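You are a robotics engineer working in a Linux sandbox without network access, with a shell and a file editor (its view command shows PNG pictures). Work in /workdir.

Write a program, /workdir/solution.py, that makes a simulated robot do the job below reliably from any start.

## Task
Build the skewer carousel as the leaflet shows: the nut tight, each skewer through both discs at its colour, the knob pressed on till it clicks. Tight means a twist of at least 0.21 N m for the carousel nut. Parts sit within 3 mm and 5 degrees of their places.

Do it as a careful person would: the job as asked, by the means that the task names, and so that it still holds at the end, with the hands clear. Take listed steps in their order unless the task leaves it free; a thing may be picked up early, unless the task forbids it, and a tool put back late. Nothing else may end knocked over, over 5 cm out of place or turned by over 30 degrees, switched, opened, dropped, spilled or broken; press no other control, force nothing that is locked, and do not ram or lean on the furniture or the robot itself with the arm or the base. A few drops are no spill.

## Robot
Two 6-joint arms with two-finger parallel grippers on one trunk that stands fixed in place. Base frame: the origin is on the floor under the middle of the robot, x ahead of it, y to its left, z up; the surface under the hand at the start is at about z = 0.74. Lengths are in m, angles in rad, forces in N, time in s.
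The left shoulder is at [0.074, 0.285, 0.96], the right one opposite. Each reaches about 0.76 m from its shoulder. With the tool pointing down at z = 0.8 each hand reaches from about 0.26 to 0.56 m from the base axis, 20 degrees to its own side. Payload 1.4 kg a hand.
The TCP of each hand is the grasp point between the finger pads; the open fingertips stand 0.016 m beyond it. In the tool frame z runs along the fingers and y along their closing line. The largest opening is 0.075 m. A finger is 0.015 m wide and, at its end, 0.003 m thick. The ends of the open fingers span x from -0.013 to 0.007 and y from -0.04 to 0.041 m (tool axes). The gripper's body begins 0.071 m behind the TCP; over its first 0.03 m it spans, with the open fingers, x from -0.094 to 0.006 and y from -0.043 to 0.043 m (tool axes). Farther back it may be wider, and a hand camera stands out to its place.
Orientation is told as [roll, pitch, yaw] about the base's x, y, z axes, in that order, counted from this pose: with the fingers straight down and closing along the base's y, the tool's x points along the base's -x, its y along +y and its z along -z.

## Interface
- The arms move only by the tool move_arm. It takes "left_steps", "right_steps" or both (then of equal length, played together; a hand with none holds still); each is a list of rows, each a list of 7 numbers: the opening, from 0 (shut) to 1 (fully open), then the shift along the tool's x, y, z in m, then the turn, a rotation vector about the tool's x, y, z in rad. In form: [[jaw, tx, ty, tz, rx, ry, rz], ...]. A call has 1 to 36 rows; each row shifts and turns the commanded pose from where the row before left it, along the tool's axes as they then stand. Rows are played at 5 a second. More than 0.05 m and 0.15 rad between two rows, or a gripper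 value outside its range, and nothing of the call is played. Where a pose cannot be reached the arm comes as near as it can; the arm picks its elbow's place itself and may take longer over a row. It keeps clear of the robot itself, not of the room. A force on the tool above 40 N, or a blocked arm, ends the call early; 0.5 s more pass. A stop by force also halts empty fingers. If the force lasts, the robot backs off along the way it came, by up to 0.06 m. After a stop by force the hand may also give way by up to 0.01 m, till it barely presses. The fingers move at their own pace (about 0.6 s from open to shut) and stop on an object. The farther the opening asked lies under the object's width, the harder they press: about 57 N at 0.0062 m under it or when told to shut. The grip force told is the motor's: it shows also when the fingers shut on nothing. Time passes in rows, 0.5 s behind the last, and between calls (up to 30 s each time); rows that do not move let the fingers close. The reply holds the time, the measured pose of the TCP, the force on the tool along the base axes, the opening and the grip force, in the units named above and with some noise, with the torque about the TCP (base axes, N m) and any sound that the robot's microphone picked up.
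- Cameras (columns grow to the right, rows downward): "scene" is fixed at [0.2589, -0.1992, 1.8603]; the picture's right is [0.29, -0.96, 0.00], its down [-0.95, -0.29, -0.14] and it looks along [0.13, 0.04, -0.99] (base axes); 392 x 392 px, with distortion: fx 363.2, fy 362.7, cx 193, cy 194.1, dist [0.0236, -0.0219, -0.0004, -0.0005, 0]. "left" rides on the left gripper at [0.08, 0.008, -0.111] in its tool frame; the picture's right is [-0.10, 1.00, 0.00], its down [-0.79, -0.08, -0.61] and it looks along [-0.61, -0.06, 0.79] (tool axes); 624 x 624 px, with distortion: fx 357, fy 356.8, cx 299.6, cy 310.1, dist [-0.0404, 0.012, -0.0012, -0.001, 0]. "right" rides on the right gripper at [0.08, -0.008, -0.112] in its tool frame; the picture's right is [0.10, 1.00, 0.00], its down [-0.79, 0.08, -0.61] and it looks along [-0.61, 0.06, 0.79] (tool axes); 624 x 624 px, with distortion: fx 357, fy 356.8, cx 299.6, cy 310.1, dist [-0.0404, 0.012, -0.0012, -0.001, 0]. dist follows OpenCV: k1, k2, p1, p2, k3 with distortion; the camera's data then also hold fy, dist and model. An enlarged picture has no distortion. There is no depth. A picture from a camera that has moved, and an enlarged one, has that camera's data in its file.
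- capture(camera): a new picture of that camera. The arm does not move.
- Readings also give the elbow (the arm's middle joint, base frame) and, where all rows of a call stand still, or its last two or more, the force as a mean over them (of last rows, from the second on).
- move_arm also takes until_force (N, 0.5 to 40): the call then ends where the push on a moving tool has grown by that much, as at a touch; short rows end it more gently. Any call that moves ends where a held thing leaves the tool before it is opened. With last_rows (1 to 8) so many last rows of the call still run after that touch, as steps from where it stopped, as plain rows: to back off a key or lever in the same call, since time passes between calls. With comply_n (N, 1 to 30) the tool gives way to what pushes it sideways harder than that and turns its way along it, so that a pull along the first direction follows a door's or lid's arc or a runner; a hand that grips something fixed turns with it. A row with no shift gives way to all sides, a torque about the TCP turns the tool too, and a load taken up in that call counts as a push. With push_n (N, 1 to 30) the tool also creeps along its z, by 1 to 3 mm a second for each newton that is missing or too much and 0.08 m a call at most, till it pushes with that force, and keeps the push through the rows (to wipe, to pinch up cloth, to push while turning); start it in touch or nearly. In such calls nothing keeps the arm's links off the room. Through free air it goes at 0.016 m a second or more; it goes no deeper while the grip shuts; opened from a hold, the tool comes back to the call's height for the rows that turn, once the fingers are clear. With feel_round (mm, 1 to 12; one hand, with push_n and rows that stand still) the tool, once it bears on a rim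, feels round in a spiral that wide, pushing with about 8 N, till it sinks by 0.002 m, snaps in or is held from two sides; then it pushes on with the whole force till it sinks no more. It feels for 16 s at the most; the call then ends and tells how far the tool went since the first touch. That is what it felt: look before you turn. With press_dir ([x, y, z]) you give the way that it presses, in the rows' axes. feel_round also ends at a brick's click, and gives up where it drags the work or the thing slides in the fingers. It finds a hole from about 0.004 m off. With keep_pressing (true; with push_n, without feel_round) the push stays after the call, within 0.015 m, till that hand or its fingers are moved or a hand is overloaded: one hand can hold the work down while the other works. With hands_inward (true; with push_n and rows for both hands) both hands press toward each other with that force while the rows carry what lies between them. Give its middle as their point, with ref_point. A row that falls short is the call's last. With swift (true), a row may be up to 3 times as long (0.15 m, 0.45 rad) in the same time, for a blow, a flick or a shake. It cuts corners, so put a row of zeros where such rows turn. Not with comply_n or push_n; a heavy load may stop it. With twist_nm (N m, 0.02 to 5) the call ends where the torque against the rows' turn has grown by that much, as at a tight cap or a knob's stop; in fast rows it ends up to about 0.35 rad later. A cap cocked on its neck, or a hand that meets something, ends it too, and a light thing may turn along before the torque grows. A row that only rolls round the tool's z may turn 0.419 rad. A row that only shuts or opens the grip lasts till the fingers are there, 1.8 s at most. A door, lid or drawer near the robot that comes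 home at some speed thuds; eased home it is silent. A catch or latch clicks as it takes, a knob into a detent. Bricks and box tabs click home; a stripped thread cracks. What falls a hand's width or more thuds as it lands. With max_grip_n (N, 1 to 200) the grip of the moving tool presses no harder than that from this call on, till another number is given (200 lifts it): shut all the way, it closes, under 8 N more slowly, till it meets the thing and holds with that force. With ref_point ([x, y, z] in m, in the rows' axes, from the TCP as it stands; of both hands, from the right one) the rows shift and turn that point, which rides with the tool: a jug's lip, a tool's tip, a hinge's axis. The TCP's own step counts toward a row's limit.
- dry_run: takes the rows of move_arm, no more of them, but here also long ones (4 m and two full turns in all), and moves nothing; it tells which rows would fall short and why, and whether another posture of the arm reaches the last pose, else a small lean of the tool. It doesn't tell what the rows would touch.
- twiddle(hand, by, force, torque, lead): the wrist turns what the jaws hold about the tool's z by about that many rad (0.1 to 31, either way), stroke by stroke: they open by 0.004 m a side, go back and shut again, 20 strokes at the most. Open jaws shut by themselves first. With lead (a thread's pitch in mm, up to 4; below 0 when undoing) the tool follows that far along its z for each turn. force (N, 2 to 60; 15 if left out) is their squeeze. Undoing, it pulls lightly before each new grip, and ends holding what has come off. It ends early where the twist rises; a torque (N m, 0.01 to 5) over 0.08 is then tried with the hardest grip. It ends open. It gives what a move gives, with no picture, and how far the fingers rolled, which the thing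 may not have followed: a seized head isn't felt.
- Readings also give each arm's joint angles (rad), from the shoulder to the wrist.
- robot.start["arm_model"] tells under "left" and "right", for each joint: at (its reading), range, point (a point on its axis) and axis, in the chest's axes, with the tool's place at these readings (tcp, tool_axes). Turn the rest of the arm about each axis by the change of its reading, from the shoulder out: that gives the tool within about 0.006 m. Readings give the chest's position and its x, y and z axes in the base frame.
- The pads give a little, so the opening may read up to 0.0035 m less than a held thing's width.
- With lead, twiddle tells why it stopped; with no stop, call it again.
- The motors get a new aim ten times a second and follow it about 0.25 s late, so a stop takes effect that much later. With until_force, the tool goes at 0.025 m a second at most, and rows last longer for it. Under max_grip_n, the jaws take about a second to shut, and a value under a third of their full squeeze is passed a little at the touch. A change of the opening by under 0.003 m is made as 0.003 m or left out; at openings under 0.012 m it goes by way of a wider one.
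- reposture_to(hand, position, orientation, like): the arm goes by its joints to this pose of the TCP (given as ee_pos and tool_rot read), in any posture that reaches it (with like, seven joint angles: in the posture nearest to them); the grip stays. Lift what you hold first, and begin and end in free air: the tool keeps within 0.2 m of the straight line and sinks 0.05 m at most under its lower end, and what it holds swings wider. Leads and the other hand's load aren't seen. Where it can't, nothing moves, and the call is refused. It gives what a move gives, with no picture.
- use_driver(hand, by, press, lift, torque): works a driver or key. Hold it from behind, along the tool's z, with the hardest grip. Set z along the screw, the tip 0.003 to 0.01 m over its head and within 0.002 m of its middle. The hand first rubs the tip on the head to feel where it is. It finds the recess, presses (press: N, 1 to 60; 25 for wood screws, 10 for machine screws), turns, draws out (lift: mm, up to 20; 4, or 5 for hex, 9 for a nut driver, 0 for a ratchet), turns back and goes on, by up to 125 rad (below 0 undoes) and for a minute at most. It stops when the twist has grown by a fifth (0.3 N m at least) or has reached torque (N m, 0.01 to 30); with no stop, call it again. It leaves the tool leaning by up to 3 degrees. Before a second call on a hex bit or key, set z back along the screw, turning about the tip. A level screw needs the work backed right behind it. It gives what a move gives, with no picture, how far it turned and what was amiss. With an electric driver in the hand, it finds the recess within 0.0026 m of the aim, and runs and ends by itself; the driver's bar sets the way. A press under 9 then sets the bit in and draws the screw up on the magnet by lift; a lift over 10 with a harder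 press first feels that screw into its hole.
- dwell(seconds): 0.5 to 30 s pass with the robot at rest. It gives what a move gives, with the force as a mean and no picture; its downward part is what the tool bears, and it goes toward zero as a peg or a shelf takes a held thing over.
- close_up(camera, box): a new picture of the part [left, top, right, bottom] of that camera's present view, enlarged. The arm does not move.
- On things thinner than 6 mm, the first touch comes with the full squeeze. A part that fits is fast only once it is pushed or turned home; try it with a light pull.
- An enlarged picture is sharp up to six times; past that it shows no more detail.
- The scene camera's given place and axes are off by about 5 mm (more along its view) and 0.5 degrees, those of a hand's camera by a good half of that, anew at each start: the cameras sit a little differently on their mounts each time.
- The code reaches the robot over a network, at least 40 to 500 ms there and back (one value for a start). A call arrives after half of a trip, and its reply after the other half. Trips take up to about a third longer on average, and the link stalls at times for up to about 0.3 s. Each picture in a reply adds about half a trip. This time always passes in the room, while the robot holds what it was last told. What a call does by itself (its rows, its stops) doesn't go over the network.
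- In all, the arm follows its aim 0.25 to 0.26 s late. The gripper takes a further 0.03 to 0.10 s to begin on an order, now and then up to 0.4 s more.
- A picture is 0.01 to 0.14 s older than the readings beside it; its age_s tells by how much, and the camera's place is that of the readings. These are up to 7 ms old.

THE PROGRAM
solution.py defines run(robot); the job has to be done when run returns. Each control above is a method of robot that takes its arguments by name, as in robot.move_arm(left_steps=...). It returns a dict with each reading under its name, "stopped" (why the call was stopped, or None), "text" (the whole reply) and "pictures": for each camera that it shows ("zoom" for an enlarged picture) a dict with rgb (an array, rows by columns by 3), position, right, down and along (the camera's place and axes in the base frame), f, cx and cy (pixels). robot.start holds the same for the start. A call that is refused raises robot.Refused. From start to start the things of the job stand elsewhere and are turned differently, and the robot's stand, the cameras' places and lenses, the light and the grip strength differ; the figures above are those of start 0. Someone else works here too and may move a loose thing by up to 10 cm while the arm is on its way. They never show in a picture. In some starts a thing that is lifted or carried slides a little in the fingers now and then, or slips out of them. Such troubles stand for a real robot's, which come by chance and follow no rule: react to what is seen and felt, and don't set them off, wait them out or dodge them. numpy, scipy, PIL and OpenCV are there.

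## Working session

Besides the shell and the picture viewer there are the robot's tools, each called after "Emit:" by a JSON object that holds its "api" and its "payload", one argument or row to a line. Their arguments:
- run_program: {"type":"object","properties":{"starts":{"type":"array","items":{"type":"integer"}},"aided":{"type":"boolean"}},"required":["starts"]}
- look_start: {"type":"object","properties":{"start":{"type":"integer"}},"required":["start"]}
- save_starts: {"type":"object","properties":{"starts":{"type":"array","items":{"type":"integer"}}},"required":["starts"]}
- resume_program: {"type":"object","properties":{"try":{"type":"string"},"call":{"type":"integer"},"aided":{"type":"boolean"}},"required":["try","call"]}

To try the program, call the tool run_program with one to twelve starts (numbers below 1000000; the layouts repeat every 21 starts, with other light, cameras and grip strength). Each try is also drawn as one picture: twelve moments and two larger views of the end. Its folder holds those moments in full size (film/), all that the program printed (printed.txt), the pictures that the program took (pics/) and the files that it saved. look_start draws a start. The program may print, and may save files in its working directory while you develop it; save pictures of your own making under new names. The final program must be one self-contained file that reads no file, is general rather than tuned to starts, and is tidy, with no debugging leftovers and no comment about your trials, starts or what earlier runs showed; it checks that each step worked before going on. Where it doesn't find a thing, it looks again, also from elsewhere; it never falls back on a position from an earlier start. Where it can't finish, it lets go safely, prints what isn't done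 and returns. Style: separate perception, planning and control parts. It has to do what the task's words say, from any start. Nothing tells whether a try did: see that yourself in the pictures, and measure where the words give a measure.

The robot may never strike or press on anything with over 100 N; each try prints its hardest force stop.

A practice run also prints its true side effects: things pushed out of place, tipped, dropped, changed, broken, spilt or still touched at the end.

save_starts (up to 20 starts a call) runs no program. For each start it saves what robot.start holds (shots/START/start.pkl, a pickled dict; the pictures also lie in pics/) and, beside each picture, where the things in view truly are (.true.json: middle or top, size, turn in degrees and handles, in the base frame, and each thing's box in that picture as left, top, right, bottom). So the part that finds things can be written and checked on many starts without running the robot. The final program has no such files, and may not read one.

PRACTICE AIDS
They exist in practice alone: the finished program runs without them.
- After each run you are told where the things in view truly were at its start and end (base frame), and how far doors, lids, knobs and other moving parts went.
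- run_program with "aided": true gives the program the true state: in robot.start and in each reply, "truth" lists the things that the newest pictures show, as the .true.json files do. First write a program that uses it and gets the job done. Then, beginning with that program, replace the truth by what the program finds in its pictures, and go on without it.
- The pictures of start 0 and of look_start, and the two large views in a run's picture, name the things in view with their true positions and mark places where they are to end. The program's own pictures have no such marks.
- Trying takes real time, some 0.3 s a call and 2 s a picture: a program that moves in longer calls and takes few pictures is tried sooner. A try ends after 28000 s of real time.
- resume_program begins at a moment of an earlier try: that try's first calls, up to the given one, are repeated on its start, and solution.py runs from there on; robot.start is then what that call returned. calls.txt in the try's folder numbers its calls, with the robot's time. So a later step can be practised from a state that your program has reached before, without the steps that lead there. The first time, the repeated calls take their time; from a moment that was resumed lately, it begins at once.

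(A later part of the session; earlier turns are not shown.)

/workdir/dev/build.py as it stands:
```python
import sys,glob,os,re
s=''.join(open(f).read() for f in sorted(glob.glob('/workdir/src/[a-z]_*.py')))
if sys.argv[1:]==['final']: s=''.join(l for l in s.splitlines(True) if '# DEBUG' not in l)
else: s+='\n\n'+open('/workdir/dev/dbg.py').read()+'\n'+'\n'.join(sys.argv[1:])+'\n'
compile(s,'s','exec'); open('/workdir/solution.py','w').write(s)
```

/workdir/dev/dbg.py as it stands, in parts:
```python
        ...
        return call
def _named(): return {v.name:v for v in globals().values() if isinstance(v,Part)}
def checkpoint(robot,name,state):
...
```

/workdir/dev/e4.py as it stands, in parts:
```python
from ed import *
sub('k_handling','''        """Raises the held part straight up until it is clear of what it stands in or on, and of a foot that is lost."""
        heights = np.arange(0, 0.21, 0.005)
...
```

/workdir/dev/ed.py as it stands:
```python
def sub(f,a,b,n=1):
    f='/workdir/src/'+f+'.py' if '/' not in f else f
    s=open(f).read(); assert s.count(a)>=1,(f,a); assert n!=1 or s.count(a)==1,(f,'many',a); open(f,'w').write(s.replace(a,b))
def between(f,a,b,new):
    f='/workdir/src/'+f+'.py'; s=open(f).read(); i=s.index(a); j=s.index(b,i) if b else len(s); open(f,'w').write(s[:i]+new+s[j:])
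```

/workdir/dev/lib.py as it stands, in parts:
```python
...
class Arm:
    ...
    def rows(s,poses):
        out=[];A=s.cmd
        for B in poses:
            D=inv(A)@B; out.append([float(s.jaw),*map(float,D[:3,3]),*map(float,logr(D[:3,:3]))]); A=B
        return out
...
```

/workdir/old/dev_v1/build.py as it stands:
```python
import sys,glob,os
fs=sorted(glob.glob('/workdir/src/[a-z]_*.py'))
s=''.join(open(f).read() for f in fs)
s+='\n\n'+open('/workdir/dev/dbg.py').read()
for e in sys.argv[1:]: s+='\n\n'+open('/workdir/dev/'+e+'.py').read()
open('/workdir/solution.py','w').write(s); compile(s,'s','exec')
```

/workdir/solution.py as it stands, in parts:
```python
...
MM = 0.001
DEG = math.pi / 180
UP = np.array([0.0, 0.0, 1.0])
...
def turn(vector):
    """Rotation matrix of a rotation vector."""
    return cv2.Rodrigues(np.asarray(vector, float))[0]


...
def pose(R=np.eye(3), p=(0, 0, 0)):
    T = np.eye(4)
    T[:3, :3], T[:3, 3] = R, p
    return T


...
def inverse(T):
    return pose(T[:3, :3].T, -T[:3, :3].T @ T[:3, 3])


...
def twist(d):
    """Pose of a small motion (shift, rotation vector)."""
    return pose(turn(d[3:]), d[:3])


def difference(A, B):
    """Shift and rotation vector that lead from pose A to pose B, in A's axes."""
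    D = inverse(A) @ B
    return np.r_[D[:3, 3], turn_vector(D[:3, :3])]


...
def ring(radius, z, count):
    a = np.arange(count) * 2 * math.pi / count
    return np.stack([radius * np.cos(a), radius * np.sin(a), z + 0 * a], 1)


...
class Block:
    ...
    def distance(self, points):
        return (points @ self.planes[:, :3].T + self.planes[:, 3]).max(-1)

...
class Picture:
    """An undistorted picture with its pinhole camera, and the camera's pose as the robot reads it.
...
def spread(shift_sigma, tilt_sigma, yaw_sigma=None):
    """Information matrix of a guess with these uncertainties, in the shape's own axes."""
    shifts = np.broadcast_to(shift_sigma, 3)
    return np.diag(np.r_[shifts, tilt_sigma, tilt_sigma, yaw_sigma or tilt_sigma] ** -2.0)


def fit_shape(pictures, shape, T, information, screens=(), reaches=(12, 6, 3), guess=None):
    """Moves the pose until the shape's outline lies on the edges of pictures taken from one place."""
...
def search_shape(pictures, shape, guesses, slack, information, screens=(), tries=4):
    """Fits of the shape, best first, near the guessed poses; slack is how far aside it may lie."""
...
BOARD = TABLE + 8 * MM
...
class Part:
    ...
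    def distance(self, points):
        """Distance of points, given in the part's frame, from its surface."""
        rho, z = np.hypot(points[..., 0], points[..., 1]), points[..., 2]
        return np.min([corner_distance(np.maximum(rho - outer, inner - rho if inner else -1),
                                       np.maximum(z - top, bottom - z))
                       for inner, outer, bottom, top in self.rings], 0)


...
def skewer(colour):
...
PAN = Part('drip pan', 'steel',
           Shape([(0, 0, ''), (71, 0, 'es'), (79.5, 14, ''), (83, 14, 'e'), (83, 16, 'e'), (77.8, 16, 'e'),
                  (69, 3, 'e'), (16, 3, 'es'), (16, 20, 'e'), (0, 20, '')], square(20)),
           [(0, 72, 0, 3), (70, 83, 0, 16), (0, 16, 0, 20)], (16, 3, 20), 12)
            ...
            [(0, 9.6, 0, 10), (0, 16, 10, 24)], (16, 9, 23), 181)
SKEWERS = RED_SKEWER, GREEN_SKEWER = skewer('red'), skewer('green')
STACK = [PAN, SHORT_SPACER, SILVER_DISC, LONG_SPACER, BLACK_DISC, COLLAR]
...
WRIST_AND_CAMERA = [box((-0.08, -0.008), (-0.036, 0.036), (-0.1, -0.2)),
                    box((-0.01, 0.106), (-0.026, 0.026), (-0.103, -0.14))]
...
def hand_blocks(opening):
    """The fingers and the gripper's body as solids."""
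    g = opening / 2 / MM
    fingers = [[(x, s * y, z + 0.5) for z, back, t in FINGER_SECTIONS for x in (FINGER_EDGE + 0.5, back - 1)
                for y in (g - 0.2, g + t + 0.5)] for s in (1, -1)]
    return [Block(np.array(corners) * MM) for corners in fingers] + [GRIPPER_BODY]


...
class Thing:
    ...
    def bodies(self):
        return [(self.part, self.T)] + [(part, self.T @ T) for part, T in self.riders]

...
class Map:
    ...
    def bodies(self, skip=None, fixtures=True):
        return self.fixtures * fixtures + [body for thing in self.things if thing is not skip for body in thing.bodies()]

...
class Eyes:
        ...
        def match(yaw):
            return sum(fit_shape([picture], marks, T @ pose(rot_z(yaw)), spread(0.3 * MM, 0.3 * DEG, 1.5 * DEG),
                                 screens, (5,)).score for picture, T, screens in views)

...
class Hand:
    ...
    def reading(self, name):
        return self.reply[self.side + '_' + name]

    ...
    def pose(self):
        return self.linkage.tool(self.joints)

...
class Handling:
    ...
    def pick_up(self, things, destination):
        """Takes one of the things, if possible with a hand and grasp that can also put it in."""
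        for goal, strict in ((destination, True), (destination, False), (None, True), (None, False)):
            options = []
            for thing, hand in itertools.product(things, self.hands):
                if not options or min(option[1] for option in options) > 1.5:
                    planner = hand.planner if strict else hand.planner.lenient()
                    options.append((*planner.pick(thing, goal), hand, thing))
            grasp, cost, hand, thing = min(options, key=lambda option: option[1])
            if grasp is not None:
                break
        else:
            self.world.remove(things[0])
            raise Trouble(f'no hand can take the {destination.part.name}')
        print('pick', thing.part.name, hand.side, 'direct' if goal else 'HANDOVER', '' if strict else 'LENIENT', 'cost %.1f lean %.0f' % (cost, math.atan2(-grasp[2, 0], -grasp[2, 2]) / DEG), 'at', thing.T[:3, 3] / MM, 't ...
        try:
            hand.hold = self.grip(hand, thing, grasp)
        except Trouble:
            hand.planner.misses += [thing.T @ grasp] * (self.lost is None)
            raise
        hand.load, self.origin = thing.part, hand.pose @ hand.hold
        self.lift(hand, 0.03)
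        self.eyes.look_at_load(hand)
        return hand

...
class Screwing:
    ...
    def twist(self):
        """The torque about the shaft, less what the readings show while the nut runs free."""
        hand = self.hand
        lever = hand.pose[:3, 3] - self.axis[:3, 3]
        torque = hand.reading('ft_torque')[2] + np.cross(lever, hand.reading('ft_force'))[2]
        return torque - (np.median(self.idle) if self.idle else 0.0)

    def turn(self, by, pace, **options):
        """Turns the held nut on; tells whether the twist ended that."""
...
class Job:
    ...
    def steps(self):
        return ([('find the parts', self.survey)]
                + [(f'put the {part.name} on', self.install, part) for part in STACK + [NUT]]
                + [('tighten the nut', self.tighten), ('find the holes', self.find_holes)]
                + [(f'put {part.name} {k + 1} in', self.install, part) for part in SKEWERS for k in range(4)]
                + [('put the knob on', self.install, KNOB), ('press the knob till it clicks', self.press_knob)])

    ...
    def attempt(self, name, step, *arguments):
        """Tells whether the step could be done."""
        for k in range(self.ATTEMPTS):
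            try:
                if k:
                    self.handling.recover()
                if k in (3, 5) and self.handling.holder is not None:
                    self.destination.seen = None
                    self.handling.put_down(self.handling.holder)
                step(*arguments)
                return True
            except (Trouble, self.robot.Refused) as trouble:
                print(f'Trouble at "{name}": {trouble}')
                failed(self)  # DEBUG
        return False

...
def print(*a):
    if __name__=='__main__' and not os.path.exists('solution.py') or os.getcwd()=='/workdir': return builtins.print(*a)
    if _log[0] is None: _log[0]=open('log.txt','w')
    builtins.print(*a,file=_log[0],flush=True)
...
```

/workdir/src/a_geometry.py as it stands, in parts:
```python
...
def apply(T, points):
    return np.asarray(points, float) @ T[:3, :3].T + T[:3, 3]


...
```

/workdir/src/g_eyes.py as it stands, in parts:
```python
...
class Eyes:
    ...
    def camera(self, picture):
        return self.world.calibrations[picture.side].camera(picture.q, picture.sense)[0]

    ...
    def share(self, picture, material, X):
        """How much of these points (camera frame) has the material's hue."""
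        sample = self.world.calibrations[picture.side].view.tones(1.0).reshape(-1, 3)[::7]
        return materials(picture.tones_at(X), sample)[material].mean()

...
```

View /workdir/pics/m.png

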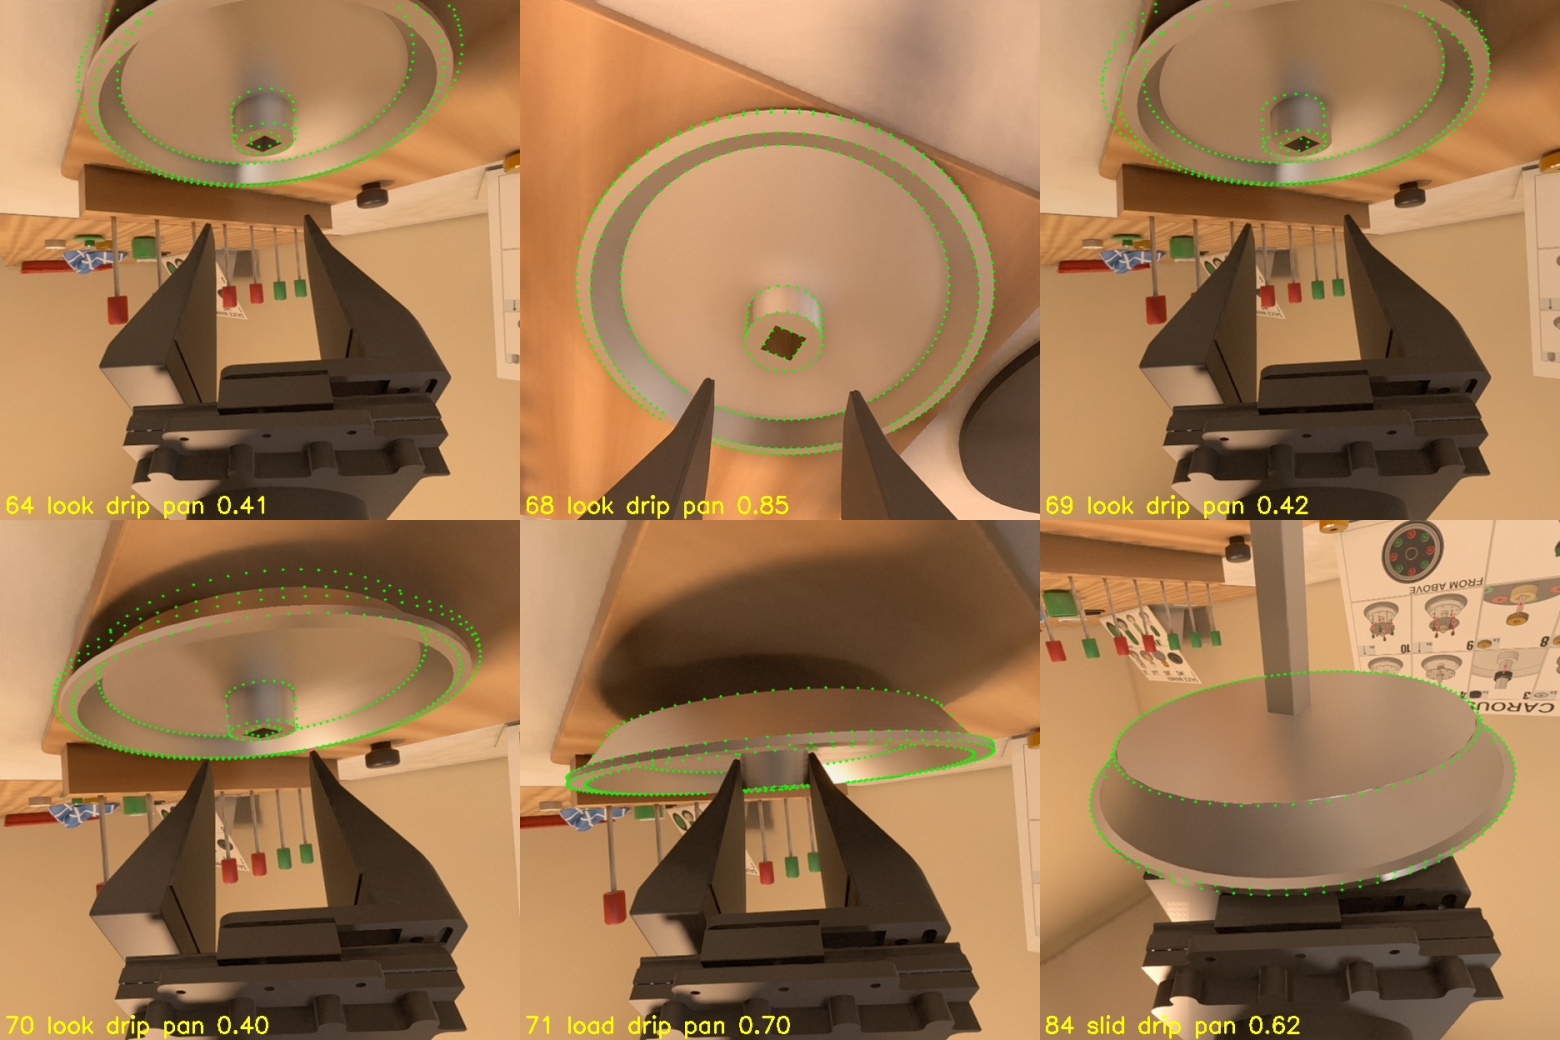

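```bash
cd /workdir; cat runs/0{42,43,53,57,61}_*/log.txt | grep -E "\] (look|load|slid) (foot|drip pan|silver disc|black disc)" | sed -E 's/.*\] (look|load|slid) ([a-z ]+) ([01]\.[0-9])[0-9].*/\1 \2 \3/' | sort | uniq -c; grep -E "\] look (foot|drip pan|silver disc|black disc) 0\.[0-5]" runs/0{42,43,53,57,61}_*/log.txt | cut -c1-190
```

```text
      2 load black disc 0.6
     10 load black disc 0.7
     34 load black disc 0.8
      4 load drip pan 0.5
     44 load drip pan 0.6
     17 load drip pan 0.7
      1 load silver disc 0.5
      5 load silver disc 0.6
     33 load silver disc 0.7
      7 load silver disc 0.8
      5 look black disc 0.7
     57 look black disc 0.8
     12 look black disc 0.9
      1 look drip pan 0.3
      5 look drip pan 0.4
     11 look drip pan 0.5
     27 look drip pan 0.6
     17 look drip pan 0.7
     23 look drip pan 0.8
      3 look drip pan 0.9
      2 look foot 0.0
      2 look foot 0.1
      4 look foot 0.2
      3 look foot 0.3
      6 look foot 0.4
     19 look foot 0.5
    226 look foot 0.6
    784 look foot 0.7
    151 look foot 0.8
      2 look silver disc 0.6
     47 look silver disc 0.7
     25 look silver disc 0.8
      2 slid drip pan 0.1
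      1 slid drip pan 0.4
      5 slid drip pan 0.6
      1 slid silver disc 0.6
runs/042_start23/log.txt:  [5 c34 r] look foot 0.25 tilt 4.7 err [33.7 21.8 -6.5] yaw 1.0 true tilt 0
runs/042_start23/log.txt:  [6 c36 r] look foot 0.41 tilt 3.2 err [43.6 15.9 -8.3] yaw 4.4 true tilt 0
runs/042_start23/log.txt:  [7 c38 r] look foot 0.28 tilt 2.5 err [ 47.5  17.6 -12.9] yaw 7.1 true tilt 0
runs/042_start23/log.txt:  [138 c365 r] look foot 0.17 tilt 2.4 err [45.   8.   1.3] yaw 6.4 true tilt 0
runs/042_start23/log.txt:  [144 c390 r] look foot 0.45 tilt 6.0 err [15.2  6.  25. ] yaw 1.3 true tilt 0
runs/042_start23/log.txt:  [146 c394 r] look foot 0.12 tilt 3.0 err [ 6.7 -4.   7.4] yaw -3.3 true tilt 0
runs/042_start23/log.txt:  [155 c437 r] look foot 0.43 tilt 6.0 err [-2.1  6.4 -0.6] yaw -2.1 true tilt 0
runs/042_start23/log.txt:  [156 c442 l] look drip pan 0.36 tilt 2.2 err [-16.6 -17.3   3. ] yaw -3.0 true tilt 0
runs/042_start23/log.txt:  [157 c444 l] look drip pan 0.41 tilt 1.7 err [-20.7 -14.4   2.6] yaw -1.8 true tilt 0
runs/042_start23/log.txt:  [159 c456 l] look foot 0.26 tilt 2.1 err [-7.7 -6.2 -0.1] yaw -0.0 true tilt 0
runs/042_start23/log.txt:  [168 c498 l] look drip pan 0.58 tilt 1.2 err [-24.6 -13.3   2.1] yaw 2.5 true tilt 0
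runs/042_start23/log.txt:  [174 c653 l] look foot 0.25 tilt 1.5 err [  9.9 -15.6  -4.4] yaw 6.7 true tilt 0
runs/042_start27/log.txt:  [62 c136 l] look drip pan 0.59 tilt 0.7 err [-2.1  4.6  2.6] yaw 1.0 true tilt 0
runs/042_start27/log.txt:  [185 c849 r] look foot 0.59 tilt 0.3 err [-4.7  5.8  0. ] yaw -1.0 true tilt 0
runs/042_start27/log.txt:  [187 c859 r] look foot 0.08 tilt 2.2 err [ -2.5   6.9 -10. ] yaw 0.8 true tilt 0
runs/042_start27/log.txt:  [198 c912 r] look foot 0.52 tilt 0.2 err [-5.3  6.  -0.9] yaw -1.0 true tilt 0
runs/042_start27/log.txt:  [200 c922 r] look foot 0.06 tilt 2.4 err [-8.  12.5  1.7] yaw -0.2 true tilt 0
runs/043_start23/log.txt:  [64 c146 l] look drip pan 0.57 tilt 1.0 err [-5.6 -2.4 -0.1] yaw -0.6 true tilt 0 change [-1.2 -1.9  1. ] [-0.2 -0.1 -1. ]
runs/043_start28/log.txt:  [67 c171 l] look drip pan 0.43 tilt 2.4 err [-7.9  0.8  6.3] yaw 1.5 true tilt 0 change [ 4.8 -0.1  9.1] [-1.9 -0.4  0.7]
runs/043_start28/log.txt:  [73 c194 l] look drip pan 0.58 tilt 0.6 err [-8.9 -0.1  2.6] yaw 0.4 true tilt 0 change [-0.4 -2.1  1.5] [-0.2 -0.2 -0.8]
runs/043_start28/log.txt:  [82 c239 l] look foot 0.56 tilt 0.3 err [-9.2  3.5  1.6] yaw -0.8 true tilt 0 change [0.1 0.3 1.7] [-0.2 -0.   0.1]
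runs/043_start28/log.txt:  [181 c781 r] look foot 0.58 tilt 0.3 err [-7.7  3.  -0.9] yaw -0.5 true tilt 0 change [ 1.3 -0.9 -0.8] [ 0.1 -0.3  0.6]
runs/043_start29/log.txt:  [208 c911 r] look foot 0.55 tilt 0.2 err [-4.8  3.  -0.4] yaw 1.6 true tilt 0 change [-0.3 -0.5 -0.3] [-0.1  0.   0. ]
runs/053_start42/log.txt:  [72 c187 l] look foot 0.53 tilt 0.7 err [-3.7 -6.1 -0.1] yaw 6.6 true tilt 0 change [2.9 0.3 0.1] [-0.2 -0.7  5.1]
runs/053_start44/log.txt:  [69 c213 l] look drip pan 0.55 tilt 1.3 err [-5.7 -2.2  3.9] yaw -0.4 true tilt 0 change [ 0.9 -3.1  6.8] [-0.6  0.  -0.3]
runs/053_start44/log.txt:  [142 c620 l] look foot 0.58 tilt 0.3 err [-4.7  7.  -1.1] yaw -1.1 true tilt 0 change [ 0.8  2.  -1. ] [ 0.1 -0.2  0.3]
runs/053_start44/log.txt:  [180 c813 r] look foot 0.31 tilt 0.6 err [-7.5 -2.8  2.4] yaw -1.3 true tilt 0 change [-2.  -9.   2.4] [-0.7 -0.1 -0.1]
runs/053_start44/log.txt:  [185 c836 r] look foot 0.37 tilt 1.0 err [-3.5  9.4  2. ] yaw -0.3 true tilt 0 change [-0.1  4.1  2. ] [0.  0.9 1. ]
runs/053_start44/log.txt:  [187 c841 r] look foot 0.49 tilt 1.0 err [-4.3  6.  -0.1] yaw -1.5 true tilt 0 change [-1.2  0.6 -0.1] [-0.1  0.9 -0.2]
runs/053_start44/log.txt:  [189 c857 r] look foot 0.40 tilt 1.7 err [-5.2  6.6  0.1] yaw -1.3 true tilt 0 change [-2.8  0.1  0.1] [-0.8  1.3  0. ]
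runs/053_start44/log.txt:  [191 c871 r] look foot 0.37 tilt 1.1 err [-5.1  5.7  0.4] yaw -1.3 true tilt 0 change [-2.4 -1.2  0.5] [-0.5  0.9 -0. ]
runs/053_start44/log.txt:  [200 c918 l] look foot 0.49 tilt 0.2 err [-4.8  5.9 -0.5] yaw -1.1 true tilt 0 change [-0.9 -0.1 -0.3] [ 0.   0.1 -0. ]
runs/053_start44/log.txt:  [202 c939 l] look foot 0.59 tilt 0.4 err [-4.8  4.7 -0.9] yaw -1.2 true tilt 0 change [-0.8 -1.7 -0.8] [-0.3  0.1 -0.1]
runs/053_start44/log.txt:  [211 c966 r] look foot 0.51 tilt 0.4 err [-4.6  5.8 -1.5] yaw -1.1 true tilt 0 change [ 0.4  2.2 -1.3] [ 0.7 -0.1  0.5]
runs/053_start44/log.txt:  [238 c1098 r] look foot 0.59 tilt 0.3 err [-4.6  4.7  0.7] yaw -1.0 true tilt 0 change [-0.   0.2  0.7] [ 0.1  0.  -0.1]
runs/053_start44/log.txt:  [243 c1113 r] look foot 0.54 tilt 0.1 err [-4.6  5.2  0.8] yaw -0.9 true tilt 0 change [0.2 0.7 0.8] [-0.  -0.1  0.1]
runs/053_start44/log.txt:  [245 c1121 r] look foot 0.54 tilt 0.2 err [-4.6  5.   0.2] yaw -0.9 true tilt 0 change [0.1 0.2 0.2] [-0.  0.  0.]
runs/053_start48/log.txt:  [63 c160 l] look drip pan 0.57 tilt 0.7 err [-1.2  3.2  1.2] yaw 0.2 true tilt 0 change [ 0.1 -1.5  1.6] [-0.2 -0.  -0.5]
runs/057_start35/log.txt:  [62 c156 l] look drip pan 0.59 tilt 0.8 err [-12.5  -3.7  -0.1] yaw -0.6 true tilt 0 change [-0.5 -0.6  0.1] [-0.1 -0.  -0.7]
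runs/057_start35/log.txt:  [167 c752 l] look foot 0.59 tilt 0.5 err [-9.4  2.3 -1.3] yaw -1.2 true tilt 0 change [ 2.1 -1.  -1.1] [-0.3 -0.2  0.1]
runs/057_start37/log.txt:  [194 c872 r] look foot 0.57 tilt 0.3 err [ 1.1  0.8 -0. ] yaw -0.9 true tilt 0 change [ 0.9 -0.1  0. ] [ 0.3 -0.3 -0. ]
runs/057_start39/log.txt:  [65 c159 l] look drip pan 0.59 tilt 0.7 err [-9.5  0.2 -1. ] yaw 0.2 true tilt 0 change [-0.6 -1.1  0.9] [-0.  -0.1 -0.2]
runs/061_start1024/log.txt:  [62 c150 l] look drip pan 0.58 tilt 0.2 err [ 1.5 -0.6 -0.6] yaw 0.2 true tilt 0 change [ 0.3 -0.4  0.6] [ 0.1 -0.1 -0.3]
runs/061_start1024/log.txt:  [71 c189 l] look foot 0.59 tilt 0.4 err [1.6 0.2 1.3] yaw 1.8 true tilt 0 change [-0.  -0.9  1.4] [-0.4 -0.2  2.1]
runs/061_start1025/log.txt:  [199 c833 r] look foot 0.58 tilt 0.1 err [ 3.7  8.5 -0.1] yaw 0.1 true tilt 0 change [ 0.6 -1.  -0.1] [0.1 0.  0.2]
runs/061_start1025/log.txt:  [201 c838 r] look foot 0.57 tilt 0.2 err [3.  9.  0.3] yaw -0.0 true tilt 0 change [-0.3  0.1  0.3] [ 0.1  0.1 -0. ]
runs/061_start1034/log.txt:  [64 c152 l] look drip pan 0.41 tilt 1.6 err [19.1  2.8  2.3] yaw 2.3 true tilt 0 change [9.1 0.8 5. ] [-1.  -1.7  2.3]
runs/061_start1034/log.txt:  [69 c173 l] look drip pan 0.42 tilt 1.0 err [13.1  0.3  5. ] yaw -1.3 true tilt 0 change [ 4.2 -2.1  7.9] [ 1.3 -0.9 -1.6]
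runs/061_start1034/log.txt:  [70 c175 l] look drip pan 0.40 tilt 1.0 err [15.6  2.3 -1. ] yaw 1.0 true tilt 0 change [ 4.6 -0.7  0.3] [-1.  -0.7  0.5]
runs/061_start1034/log.txt:  [80 c376 l] look foot 0.59 tilt 2.5 err [12.8  3.9 -1.2] yaw 1.2 true tilt 0 change [-9.6 -0.3 -1.2] [ 1.7  1.8 -1.8]
runs/061_start97/log.txt:  [62 c149 l] look drip pan 0.58 tilt 0.4 err [-0.8 -6.4  0.5] yaw -0.4 true tilt 0 change [ 0.4 -0.9  1.3] [ 0.1 -0.1 -0.1]
runs/061_start97/log.txt:  [68 c181 l] look drip pan 0.57 tilt 0.4 err [-1.  -6.2 -0. ] yaw -1.0 true tilt 0 change [-0.1 -1.2  0.8] [ 0.1 -0.  -0.6]
runs/061_start97/log.txt:  [100 c353 l] look foot 0.57 tilt 0.2 err [ 2.3 -5.   0.1] yaw -0.9 true tilt 0 change [-0.6  0.1  0.2] [0.1 0.1 0.1]
```

```bash
cd /workdir; cat dev/viz.py | head -60; cat > dev/t_pan.py <<'E'
import sys,pickle,glob,re; sys.path.insert(0,'/workdir')
from solution import *
def load(run,i):
    label,sd,T,ps=pickle.load(open('runs/%s/dbg/%03d.pkl'%(run,i),'rb'))
    out=[]
    for d in ps:
        p=Picture.__new__(Picture); p.__dict__.update(d); p.rgb=cv2.imdecode(d['rgb'],1); p._tones={}; p.clear=np.ones(p.rgb.shape[:2],np.uint8); p.__dict__.setdefault('coarse',1.0); out.append(p)
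    return label,T,out
for f in sorted(glob.glob('runs/0[456][1-9]_*/log.txt')):
    run=f.split('/')[1]
    for l in open(f):
        m=re.match(r'\s*\[(\d+) c\d+ .\] look drip pan (\S+) .*change \[(.*?)\] \[(.*?)\]',l)
        if not m or float(m[2])>0.62: continue
        try: label,T,ps=load(run,int(m[1]))
        except FileNotFoundError: continue
        d=np.r_[np.array(m[3].split(),float)*MM,np.array(m[4].split(),float)*DEG]
        G=T@inverse(twist(d)); p=ps[0]
        scr=[(b,inverse(p.lens)) for b in hand_blocks(p.opening)]
        info=spread(10*MM,3*DEG,5*DEG); t=time.time()
        a=search_shape(ps,PAN.shape,[G],15*MM,info,scr,2)[0]; t1=time.time()-t
        b=fit_shape(ps,PAN.shape,G,info,scr)
        gs=np.array([pose(p=far*G[:3,3])@G@pose(turn(tilt)) for far in (0,-0.05,0.05,-0.1,0.1) for tilt in (0*UP,*ring(5*DEG,0,4))]); t=time.time()
        c=search_shape(ps,PAN.shape,gs,15*MM,info,scr,8)[0]; t2=time.time()-t
        print(run,m[1],m[2],'| %.2f'%a.score,difference(G,a.T)[:3]*1000,'| direct %.2f'%b.score,difference(G,b.T)[:3]*1000,'| varied %.2f'%c.score,difference(G,c.T)[:3]*1000,'%.1f %.1f s'%(t1,t2))
E
python3 dev/t_pan.py
```

```text
import json,glob,cv2,numpy as np,os
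def load_src(*names,g=None):
    g={} if g is None else g
    for n in names: exec(compile(open('/workdir/src/'+n+'.py').read(),n,'exec'),g)
    return g
def rundir(d):
    return sorted(glob.glob('/workdir/runs/*'),key=os.path.getmtime)[-1] if d=='-' else glob.glob('/workdir/runs/'+d+'*')[0]
def picdata(run,n):
    f=glob.glob(rundir(run)+'/pics/%03d_*.png'%n)[0]
    d=json.load(open(f[:-4]+'.json')); d['rgb']=cv2.imread(f)[:,:,::-1].copy(); return d
def draw(im,pix,col=(0,255,0),k=1):
    for p in pix: cv2.circle(im,(int(p[0]*16*k+8*(k-1)),int(p[1]*16*k+8*(k-1))),18,col,-1,cv2.LINE_AA,4)
    return im
def bright(rgb): return (255*(rgb[:,:,::-1]/255.)**0.7).astype(np.uint8).copy()
043_start23 64 0.57 | 0.56 [-1.2 -1.9  1. ] | direct 0.56 [-1.2 -1.9  1. ] | varied 0.56 [-1.2 -1.9  1. ] 0.1 0.3 s
043_start28 67 0.43 | 0.42 [ 4.8 -0.5  9. ] | direct 0.12 [-1.7  1.5 -1.3] | varied 0.64 [ 5.2 -3.6  9. ] 0.1 0.2 s
043_start28 73 0.58 | 0.58 [-0.4 -2.1  1.5] | direct 0.44 [-1.  -1.3  1.2] | varied 0.58 [-0.4 -2.1  1.5] 0.1 0.2 s
043_start34 63 0.62 | 0.60 [-0.8 -1.4  0.6] | direct 0.60 [-0.8 -1.4  0.6] | varied 0.60 [-0.8 -1.4  0.6] 0.1 0.2 s
044_start23 3 0.62 | 0.60 [ 1.  -2.2  7.1] | direct 0.36 [-2.3  0.8  6.7] | varied 0.60 [ 1.  -2.2  7.1] 0.1 0.2 s
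044_start23 4 0.60 | 0.58 [-1.4 -2.4  1.6] | direct 0.57 [-1.4 -2.4  1.6] | varied 0.58 [-1.4 -2.4  1.6] 0.1 0.3 s
048_start23 4 0.58 | 0.57 [-0.8 -1.8  1.1] | direct 0.57 [-0.8 -1.8  1.1] | varied 0.57 [-0.8 -1.8  1.1] 0.1 0.3 s
051_start23 4 0.59 | 0.58 [-0.8 -1.7  1.1] | direct 0.57 [-0.8 -1.7  1.1] | varied 0.58 [-0.8 -1.7  1.1] 0.1 0.2 s
053_start44 69 0.55 | 0.62 [ 0.9 -3.1  6.8] | direct 0.34 [-2.2 -0.   6.5] | varied 0.62 [ 0.9 -3.1  6.8] 0.0 0.2 s
053_start44 70 0.60 | 0.58 [-0.3 -1.2  1.4] | direct 0.58 [-0.3 -1.2  1.4] | varied 0.58 [-0.3 -1.2  1.4] 0.1 0.2 s
053_start44 75 0.62 | 0.61 [ 1.  -0.8  1.4] | direct 0.61 [ 1.  -0.8  1.4] | varied 0.61 [ 1.  -0.8  1.4] 0.1 0.2 s
053_start44 76 0.60 | 0.59 [ 0.6 -0.4  0.4] | direct 0.59 [ 0.6 -0.4  0.4] | varied 0.59 [ 0.6 -0.4  0.4] 0.1 0.2 s
053_start48 63 0.57 | 0.56 [ 0.1 -1.5  1.6] | direct 0.44 [-0.5 -0.6  1.4] | varied 0.57 [ 0.1 -1.5  1.6] 0.1 0.2 s
057_start35 62 0.59 | 0.57 [-0.5 -0.6  0.1] | direct 0.57 [-0.5 -0.6  0.1] | varied 0.57 [-0.5 -0.6  0.1] 0.1 0.3 s
057_start39 65 0.59 | 0.57 [-0.6 -1.1  0.9] | direct 0.57 [-0.6 -1.1  0.9] | varied 0.58 [-0.6 -1.1  0.9] 0.1 0.3 s
061_start1016 73 0.62 | 0.60 [-3.8 -0.7  1.1] | direct 0.59 [-3.8 -0.7  1.1] | varied 0.60 [-3.8 -0.7  1.1] 0.1 0.2 s
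061_start1024 62 0.58 | 0.57 [ 0.3 -0.4  0.6] | direct 0.57 [ 0.3 -0.4  0.6] | varied 0.57 [ 0.3 -0.4  0.6] 0.1 0.2 s
061_start1034 64 0.41 | 0.39 [ 4.6 -0.8  7.5] | direct 0.17 [ 4.1 -4.6 -3.9] | varied 0.65 [11.6 -2.   5.2] 0.1 0.2 s
061_start1034 69 0.42 | 0.40 [ 4.2 -2.1  7.9] | direct 0.12 [ 0.7  1.  -1.5] | varied 0.65 [11.2 -3.2  5.5] 0.1 0.2 s
061_start1034 70 0.40 | 0.40 [ 4.9 -0.7  0.2] | direct 0.37 [0.1 1.2 1.3] | varied 0.61 [ 7.  -3.3  0.4] 0.1 0.2 s
061_start97 62 0.58 | 0.58 [ 0.4 -0.9  1.3] | direct 0.58 [ 0.4 -0.9  1.3] | varied 0.58 [ 0.4 -0.9  1.3] 0.1 0.2 s
061_start97 68 0.57 | 0.58 [-0.1 -1.2  0.8] | direct 0.58 [-0.1 -1.2  0.8] | varied 0.58 [-0.1 -1.2  0.8] 0.1 0.2 s
```

```bash
cd /workdir; for f in $(grep -l "^centre" runs/*/log.txt); do echo == $f; grep -E "^centre|^BLOCKED at 1[456]|Trouble|\] (slid|load) (drip|silver|black)|DONE (2|4|6) " $f | cut -c1-130 | awk '/BLOCKED|centre/{p=1} p' | head -14; done 2>&1 | head -150
```

```text
== runs/053_start42/log.txt
BLOCKED at 153.9
  [78 c225 l] load silver disc 0.77 tilt 1.7 err [-2.8 -9.5 -1.8] yaw -0.4 true tilt 2 change [ 1.4 -0.9  1.4] [-0.  -0.2  0.2]
  [80 c229 l] load silver disc 0.73 tilt 1.9 err [-4.3 -6.3  0.8] yaw -0.6 true tilt 2 change [-0.  -0.1  0.1] [ 0.  -0.  -0.1]
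BLOCKED at 154.2
  [81 c240 l] load silver disc 0.67 tilt 0.3 err [-5.1 -5.6 -0.3] yaw -0.2 true tilt 0 change [-0.2  0.2  0. ] [ 0.4  0.4 -0.2]
centre 2.6 width 5.7
centre -0.2 width 3.3
DONE 4 put the silver disc on call 284 t=602 real 405
  [93 c335 l] load black disc 0.85 tilt 1.3 err [-1.  -6.9 -0.3] yaw -0.9 true tilt 1 change [ 1.2 -0.8  0.8] [ 0.1 -0.   0. ]
  [95 c339 l] load black disc 0.82 tilt 1.7 err [-3.8 -6.3  0.2] yaw -0.7 true tilt 2 change [ 0.1 -0.  -0.1] [ 0. -0. -0.]
DONE 6 put the black disc on call 354 t=697 real 446
Trouble at "put the brass collar on": FORCED: the held thing left the tool
Trouble at "put the nut on": FORCED: the held thing left the tool
Trouble at "put green skewer 3 in": FORCED: the held thing left the tool
== runs/053_start55/log.txt
BLOCKED at 153.7
  [67 c171 l] load drip pan 0.68 tilt 1.2 err [ 3.9 -5.1 -0.6] yaw 1.7 true tilt 1 change [-0.2  0.1 -0.2] [-0.1 -0.2  0. ]
centre 2.2 width 4.9
centre -0.5 width 4.2
BLOCKED at 153.3
DONE 2 put the drip pan on call 212 t=528 real 359
  [79 c249 l] load silver disc 0.80 tilt 1.6 err [ 4.6 -5.9 -1.5] yaw -0.3 true tilt 1 change [ 0.3 -0.1 -0.2] [0.1 0.1 0.2]
  [81 c253 l] load silver disc 0.75 tilt 1.6 err [ 3.6 -3.5  0.1] yaw -0.3 true tilt 2 change [-0.  -0.1  0. ] [-0.   0.  -0.1]
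DONE 4 put the silver disc on call 272 t=628 real 402
Trouble at "put the long spacer on": stopped in row 1 (left hand): the held thing left the tool; the commanded pose is now the mea
  [98 c343 l] load black disc 0.88 tilt 0.9 err [ 4.9 -4.9 -0.3] yaw -0.4 true tilt 1 change [ 0.1 -0.   0.3] [ 0.1  0.2 -0.2]
  [100 c347 l] load black disc 0.85 tilt 1.4 err [ 3.8 -4.5  0.7] yaw -1.0 true tilt 1 change [ 0.1  0.  -0. ] [ 0.  -0.   0.1]
DONE 6 put the black disc on call 360 t=763 real 466
Trouble at "put the brass collar on": FORCED: the held thing left the tool
== runs/057_start37/log.txt
BLOCKED at 153.8
  [66 c172 l] load drip pan 0.69 tilt 1.1 err [ 1.3  0.2 -0.7] yaw -0.7 true tilt 1 change [-0.1  0.2  0. ] [ 0. -0.  0.]
centre 3.0 width 5.7
centre -2.5 width 6.1
BLOCKED at 153.7
DONE 2 put the drip pan on call 220 t=483 real 302
  [78 c268 l] load silver disc 0.80 tilt 1.5 err [ 0.1  3.  -0.2] yaw 0.1 true tilt 1 change [ 0.9 -0.1  1.1] [-0.1 -0.   0.2]
  [80 c273 l] load silver disc 0.74 tilt 1.6 err [1.7 2.3 0. ] yaw 0.8 true tilt 2 change [-0.1 -0.1 -0. ] [ 0.   0.  -0.1]
DONE 4 put the silver disc on call 284 t=578 real 341
  [92 c325 l] load black disc 0.84 tilt 1.1 err [-1.   2.2 -0.4] yaw 0.2 true tilt 1 change [ 1.1 -0.2  0.8] [-0.  -0.   0.4]
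  [94 c329 l] load black disc 0.82 tilt 1.4 err [2.2 2.1 0. ] yaw 0.0 true tilt 1 change [ 0.1 -0.1 -0.1] [-0.  0. -0.]
DONE 6 put the black disc on call 346 t=668 real 381
Trouble at "put the nut on": the nut is not where it was
== runs/061_start1034/log.txt
BLOCKED at 149.7
  [74 c191 l] load drip pan 0.67 tilt 0.4 err [15.2  1.5 -1.1] yaw -0.2 true tilt 0 change [-0.4  0.2  0. ] [ 0.8  0.9 -0. ]
centre 0.3 width 2.8
centre -4.0 width 6.4
BLOCKED at 152.0
BLOCKED at 150.3
  [75 c230 l] slid drip pan 0.45 tilt 8.0 err [13.4  3.9  4.5] yaw 4.8 true tilt 11 change [-4.   3.7  5. ] [5.4 6.2 0.3]
centre 0.6 width -3.4
centre 3.7 width -1.2
BLOCKED at 156.6
BLOCKED at 152.1
  [76 c263 l] slid drip pan 0.63 tilt 6.2 err [15.4  2.5 -0.8] yaw 6.6 true tilt 6 change [ 0.5 -0.6 -4.1] [4.  4.8 0.6]
BLOCKED at 158.4
BLOCKED at 158.3
```

```bash
cd /workdir; cp -r src src_bak_061; cd dev; python3 - <<'E'
from ed import *
between('g_eyes','    def fits(self, pictures','    def share(self','''    def fits(self, pictures, shape, poses, slack, information, skip=None, tries=3):
        """Fits of a shape near these poses (base frame), best first.
        With much slack, or where a wide shape fits poorly, it is also tried nearer, farther and tilted."""
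        guesses = inverse(self.camera(pictures[0])) @ np.array(poses)
        screens = self.screens(pictures[0], shape, guesses[0], skip)
        fits = search_shape(pictures, shape, guesses, slack, information, screens, tries)
        if slack > 30 * MM or (shape.radius > 0.05 and fits[0].score < self.CLEAR):
            guesses = [pose(p=farther * T[:3, 3]) @ T @ pose(turn(tilt)) for T in guesses
                       for farther in (0, -0.05, 0.05, -0.1, 0.1) for tilt in (0 * UP, *ring(5 * DEG, 0, 4))]
            fits += search_shape(pictures, shape, guesses, slack, information, screens, tries + 6)
        return sorted(fits, key=lambda fit: -fit.merit)

''')
E
cd ..; sed -n '/def fits/,/def share/p' src/g_eyes.py; python3 dev/build.py final; awk 'length>120{print FILENAME": "FNR": "$0}' solution.py
```

```text
    def fits(self, pictures, shape, poses, slack, information, skip=None, tries=3):
        """Fits of a shape near these poses (base frame), best first.
        With much slack, or where a wide shape fits poorly, it is also tried nearer, farther and tilted."""
        guesses = inverse(self.camera(pictures[0])) @ np.array(poses)
        screens = self.screens(pictures[0], shape, guesses[0], skip)
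        fits = search_shape(pictures, shape, guesses, slack, information, screens, tries)
        if slack > 30 * MM or (shape.radius > 0.05 and fits[0].score < self.CLEAR):
            guesses = [pose(p=farther * T[:3, 3]) @ T @ pose(turn(tilt)) for T in guesses
                       for farther in (0, -0.05, 0.05, -0.1, 0.1) for tilt in (0 * UP, *ring(5 * DEG, 0, 4))]
            fits += search_shape(pictures, shape, guesses, slack, information, screens, tries + 6)
        return sorted(fits, key=lambda fit: -fit.merit)

    def share(self, picture, material, X):
solution.py: 214:     height) rows. rough: how far the edges stray from all this. covers: other shapes, each with its pose on this one, that only hide.
solution.py: 699:     return [(block, T) for block in hand_blocks(opening) + WRIST_AND_CAMERA] + [(link, pose(p=T[:3, 3])) for link in links]
solution.py: 822:         return self.fixtures * fixtures + [body for thing in self.things if thing is not skip for body in thing.bodies()]
solution.py: 1151:             there &= part is max(SKEWERS, key=lambda kind: self.share(pictures[0], kind.material, apply(fit.T, part.flesh)))
solution.py: 1391:     below = world.distance(grid[:, None] + np.vstack([ring(r, BOARD - 4 * MM, 16) for r in (0.5 * radius, radius + 0.01)]))
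solution.py: 1743:             self.reply = self.robot.reposture_to(hand=self.side, position=T[:3, 3].tolist(), orientation=angles.tolist(),
solution.py: 1897:         """Poses at which the thing may be, and their ranks; a foot that carries things shows by the topmost flat one."""
```

```bash
cd /workdir/dev; python3 - <<'E'
from ed import *
sub('c_fit','''    height) rows. rough: how far the edges stray from all this. covers: other shapes, each with its pose on this one, that only hide.
''','''    height) rows. rough: how far the edges stray from all this. covers: other shapes, each with its pose on
    this one, that only hide.
''')
sub('d_parts','''    return [(block, T) for block in hand_blocks(opening) + WRIST_AND_CAMERA] + [(link, pose(p=T[:3, 3])) for link in links]
''','''    hand = [(block, T) for block in hand_blocks(opening) + WRIST_AND_CAMERA]
    return hand + [(link, pose(p=T[:3, 3])) for link in links]
''')
sub('e_map','''        return self.fixtures * fixtures + [body for thing in self.things if thing is not skip for body in thing.bodies()]
''','''        loose = [body for thing in self.things if thing is not skip for body in thing.bodies()]
        return self.fixtures + loose if fixtures else loose
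''')
sub('g_eyes','''            there &= part is max(SKEWERS, key=lambda kind: self.share(pictures[0], kind.material, apply(fit.T, part.flesh)))
''','''            head = apply(fit.T, part.flesh)
            there &= part is max(SKEWERS, key=lambda kind: self.share(pictures[0], kind.material, head))
''')
sub('h_plan','''    below = world.distance(grid[:, None] + np.vstack([ring(r, BOARD - 4 * MM, 16) for r in (0.5 * radius, radius + 0.01)]))
''','''    footprint = np.vstack([ring(r, BOARD - 4 * MM, 16) for r in (0.5 * radius, radius + 0.01)])
    below = world.distance(grid[:, None] + footprint)
''')
sub('i_hand','''            self.reply = self.robot.reposture_to(hand=self.side, position=T[:3, 3].tolist(), orientation=angles.tolist(),
                                                 like=self.reading('joint angles'))
''','''            self.reply = self.robot.reposture_to(hand=self.side, position=T[:3, 3].tolist(),
                                                 orientation=angles.tolist(), like=self.reading('joint angles'))
''')
sub('j_scout','''        """Poses at which the thing may be, and their ranks; a foot that carries things shows by the topmost flat one."""
''','''        """Poses at which the thing may be, and their ranks; a laden foot shows by its topmost flat part."""
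''')
E
cd ..; head -c 300 src/a_geometry.py; python3 dev/build.py final; awk 'length>120' solution.py | wc -l; grep -n "DEBUG\|debug\|trace(\|print(\|open(\|pickle\|truth" solution.py; python3 - <<'E'
import ast,re,collections
s=open('/workdir/solution.py').read(); t=ast.parse(s)
names=collections.Counter(re.findall(r'[A-Za-z_]\w*',s))
defs=set()
for n in ast.walk(t):
    if isinstance(n,(ast.FunctionDef,ast.ClassDef)): defs.add(n.name)
    if isinstance(n,ast.Name) and isinstance(n.ctx,ast.Store): defs.add(n.id)
    if isinstance(n,ast.Attribute) and isinstance(n.ctx,ast.Store): defs.add(n.attr)
    if isinstance(n,ast.arg): defs.add(n.arg)
print('used once:',[d for d in defs if names[d]==1])
for f in ast.walk(t):
    if isinstance(f,ast.FunctionDef):
        st={n.id for n in ast.walk(f) if isinstance(n,ast.Name) and isinstance(n.ctx,ast.Store)}|{a.arg for a in f.args.args}
        ld={n.id for n in ast.walk(f) if isinstance(n,ast.Name) and isinstance(n.ctx,ast.Load)}
        u=st-ld-{'_','self'}
        if u: print(f.name,u)
E
```

```text
import copy
import itertools
import math

import cv2
import numpy as np
from scipy.sparse.csgraph import dijkstra
from scipy.spatial import ConvexHull
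from scipy.spatial.transform import Rotation

# ======================================================================================
# Geometry: po0
2563:        print(f'The nut is tight: {twist:.2f} N m.')
2590:                print(f'Trouble at "{name}": {trouble}')
2608:        print('Not done: ' + '; '.join(left) if left else 'The carousel is built.')
used once: ['GREEN_SKEWER', 'RED_SKEWER']
pick_up {'cost'}
```

```bash
cd /workdir; grep -H "Trouble" runs/*/log.txt runs/058*/printed.txt | grep -v FORCED | grep -i "left the tool\|slid\|not where" | cut -c1-120; ls runs/*/log.txt | wc -l; grep -l "DONE 20" runs/*/log.txt | wc -l;  grep -H "\] slid" runs/*/log.txt | awk '{print $1,$6,$7}' | sort | uniq -c
```

```text
runs/033_start43/log.txt:Trouble at "put the silver disc on": the foot is not where it was
runs/038_start67/log.txt:Trouble at "put the black disc on": stopped in row 1 (left hand): the held thing left the tool;
runs/038_start67/log.txt:Trouble at "put the brass collar on": stopped in row 4 (left hand): the held thing left the too
runs/042_start23/log.txt:Trouble at "put the drip pan on": the foot is not where it was
runs/042_start23/log.txt:Trouble at "put the drip pan on": the foot is not where it was
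runs/042_start23/log.txt:Trouble at "put the drip pan on": the foot is not where it was
runs/042_start23/log.txt:Trouble at "put the drip pan on": the foot is not where it was
runs/042_start27/log.txt:Trouble at "put green skewer 2 in": the foot is not where it was
runs/042_start27/log.txt:Trouble at "put green skewer 2 in": the foot is not where it was
runs/042_start27/log.txt:Trouble at "put green skewer 3 in": the green skewer is not where it was
runs/042_start27/log.txt:Trouble at "put green skewer 3 in": the green skewer is not where it was
runs/043_start28/log.txt:Trouble at "put the drip pan on": the drip pan is not where it was
runs/043_start29/log.txt:Trouble at "put the nut on": the nut is not where it was
runs/043_start31/log.txt:Trouble at "put the nut on": the nut is not where it was
runs/043_start34/log.txt:Trouble at "put the long spacer on": stopped in row 4 (left hand): the held thing left the tool
runs/045_start23/log.txt:Trouble at "put the drip pan on": the foot is not where it was
runs/053_start44/log.txt:Trouble at "put red skewer 4 in": the foot is not where it was
runs/053_start55/log.txt:Trouble at "put the long spacer on": stopped in row 1 (left hand): the held thing left the tool
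runs/057_start37/log.txt:Trouble at "put the nut on": the nut is not where it was
runs/061_start1034/log.txt:Trouble at "put the drip pan on": the drip pan is not where it was
runs/061_start1034/log.txt:Trouble at "put the long spacer on": stopped in row 1 (left hand): the held thing left the to
runs/061_start97/log.txt:Trouble at "put the drip pan on": stopped in row 4 (left hand): the held thing left the tool; t
53
18
      1 runs/031_start3/log.txt: silver disc
      1 runs/032_start78/log.txt: short spacer
      1 runs/033_start33/log.txt: green skewer
      1 runs/033_start43/log.txt: silver disc
      1 runs/038_start36/log.txt: brass collar
      1 runs/038_start36/log.txt: long spacer
      1 runs/038_start36/log.txt: short spacer
      1 runs/038_start67/log.txt: knob 0.86
      1 runs/038_start67/log.txt: long spacer
      1 runs/042_start23/log.txt: drip pan
      1 runs/042_start26/log.txt: nut 0.66
      1 runs/042_start27/log.txt: silver disc
      4 runs/043_start23/log.txt: drip pan
      1 runs/043_start31/log.txt: knob 0.82
      2 runs/048_start23/log.txt: drip pan
      2 runs/051_start23/log.txt: drip pan
      1 runs/053_start44/log.txt: knob 0.80
      1 runs/053_start48/log.txt: short spacer
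      1 runs/053_start54/log.txt: nut 0.70
      1 runs/053_start55/log.txt: nut 0.70
      1 runs/057_start35/log.txt: knob 0.84
      1 runs/057_start35/log.txt: short spacer
      1 runs/057_start37/log.txt: nut 0.72
      1 runs/057_start40/log.txt: knob 0.83
      3 runs/061_start1034/log.txt: drip pan
```

```bash
cd /workdir/dev; python3 - <<'E'
from ed import *
sub('a_geometry','import copy\n','''"""Builds the skewer carousel with two arms and their cameras.

Perception fits the outlines of the parts to the hands' pictures, and estimates the poses of all things together
with the errors of both arms. Planning chooses viewpoints, grasps and routes among the things of that map.
Control moves the hands, and looks and feels whether each step has worked. The job runs the leaflet's steps.
"""
import copy
''')
sub('d_parts',"SKEWERS = RED_SKEWER, GREEN_SKEWER = skewer('red'), skewer('green')","SKEWERS = skewer('red'), skewer('green')")
sub('k_handling',"            grasp, cost, hand, thing = min(options","            grasp, _, hand, thing = min(options")
sub('k_handling',"'cost %.1f lean %.0f' % (cost,","'cost %.1f lean %.0f' % (_,")
sub('l_job',"except (Trouble, self.robot.Refused) as trouble:","except (Trouble, self.robot.Refused, ValueError) as trouble:")
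s=open('dbg.py').read().replace("for v in globals().values() if isinstance(v,Part)}","for v in [*globals().values(),*SKEWERS] if isinstance(v,Part)}"); open('dbg.py','w').write(s)
E
cd ..; python3 dev/build.py final; python3 -c "import solution"; wc solution.py; cp solution.py final_062.py
```

```text
  2618  16379 132280 solution.py
```

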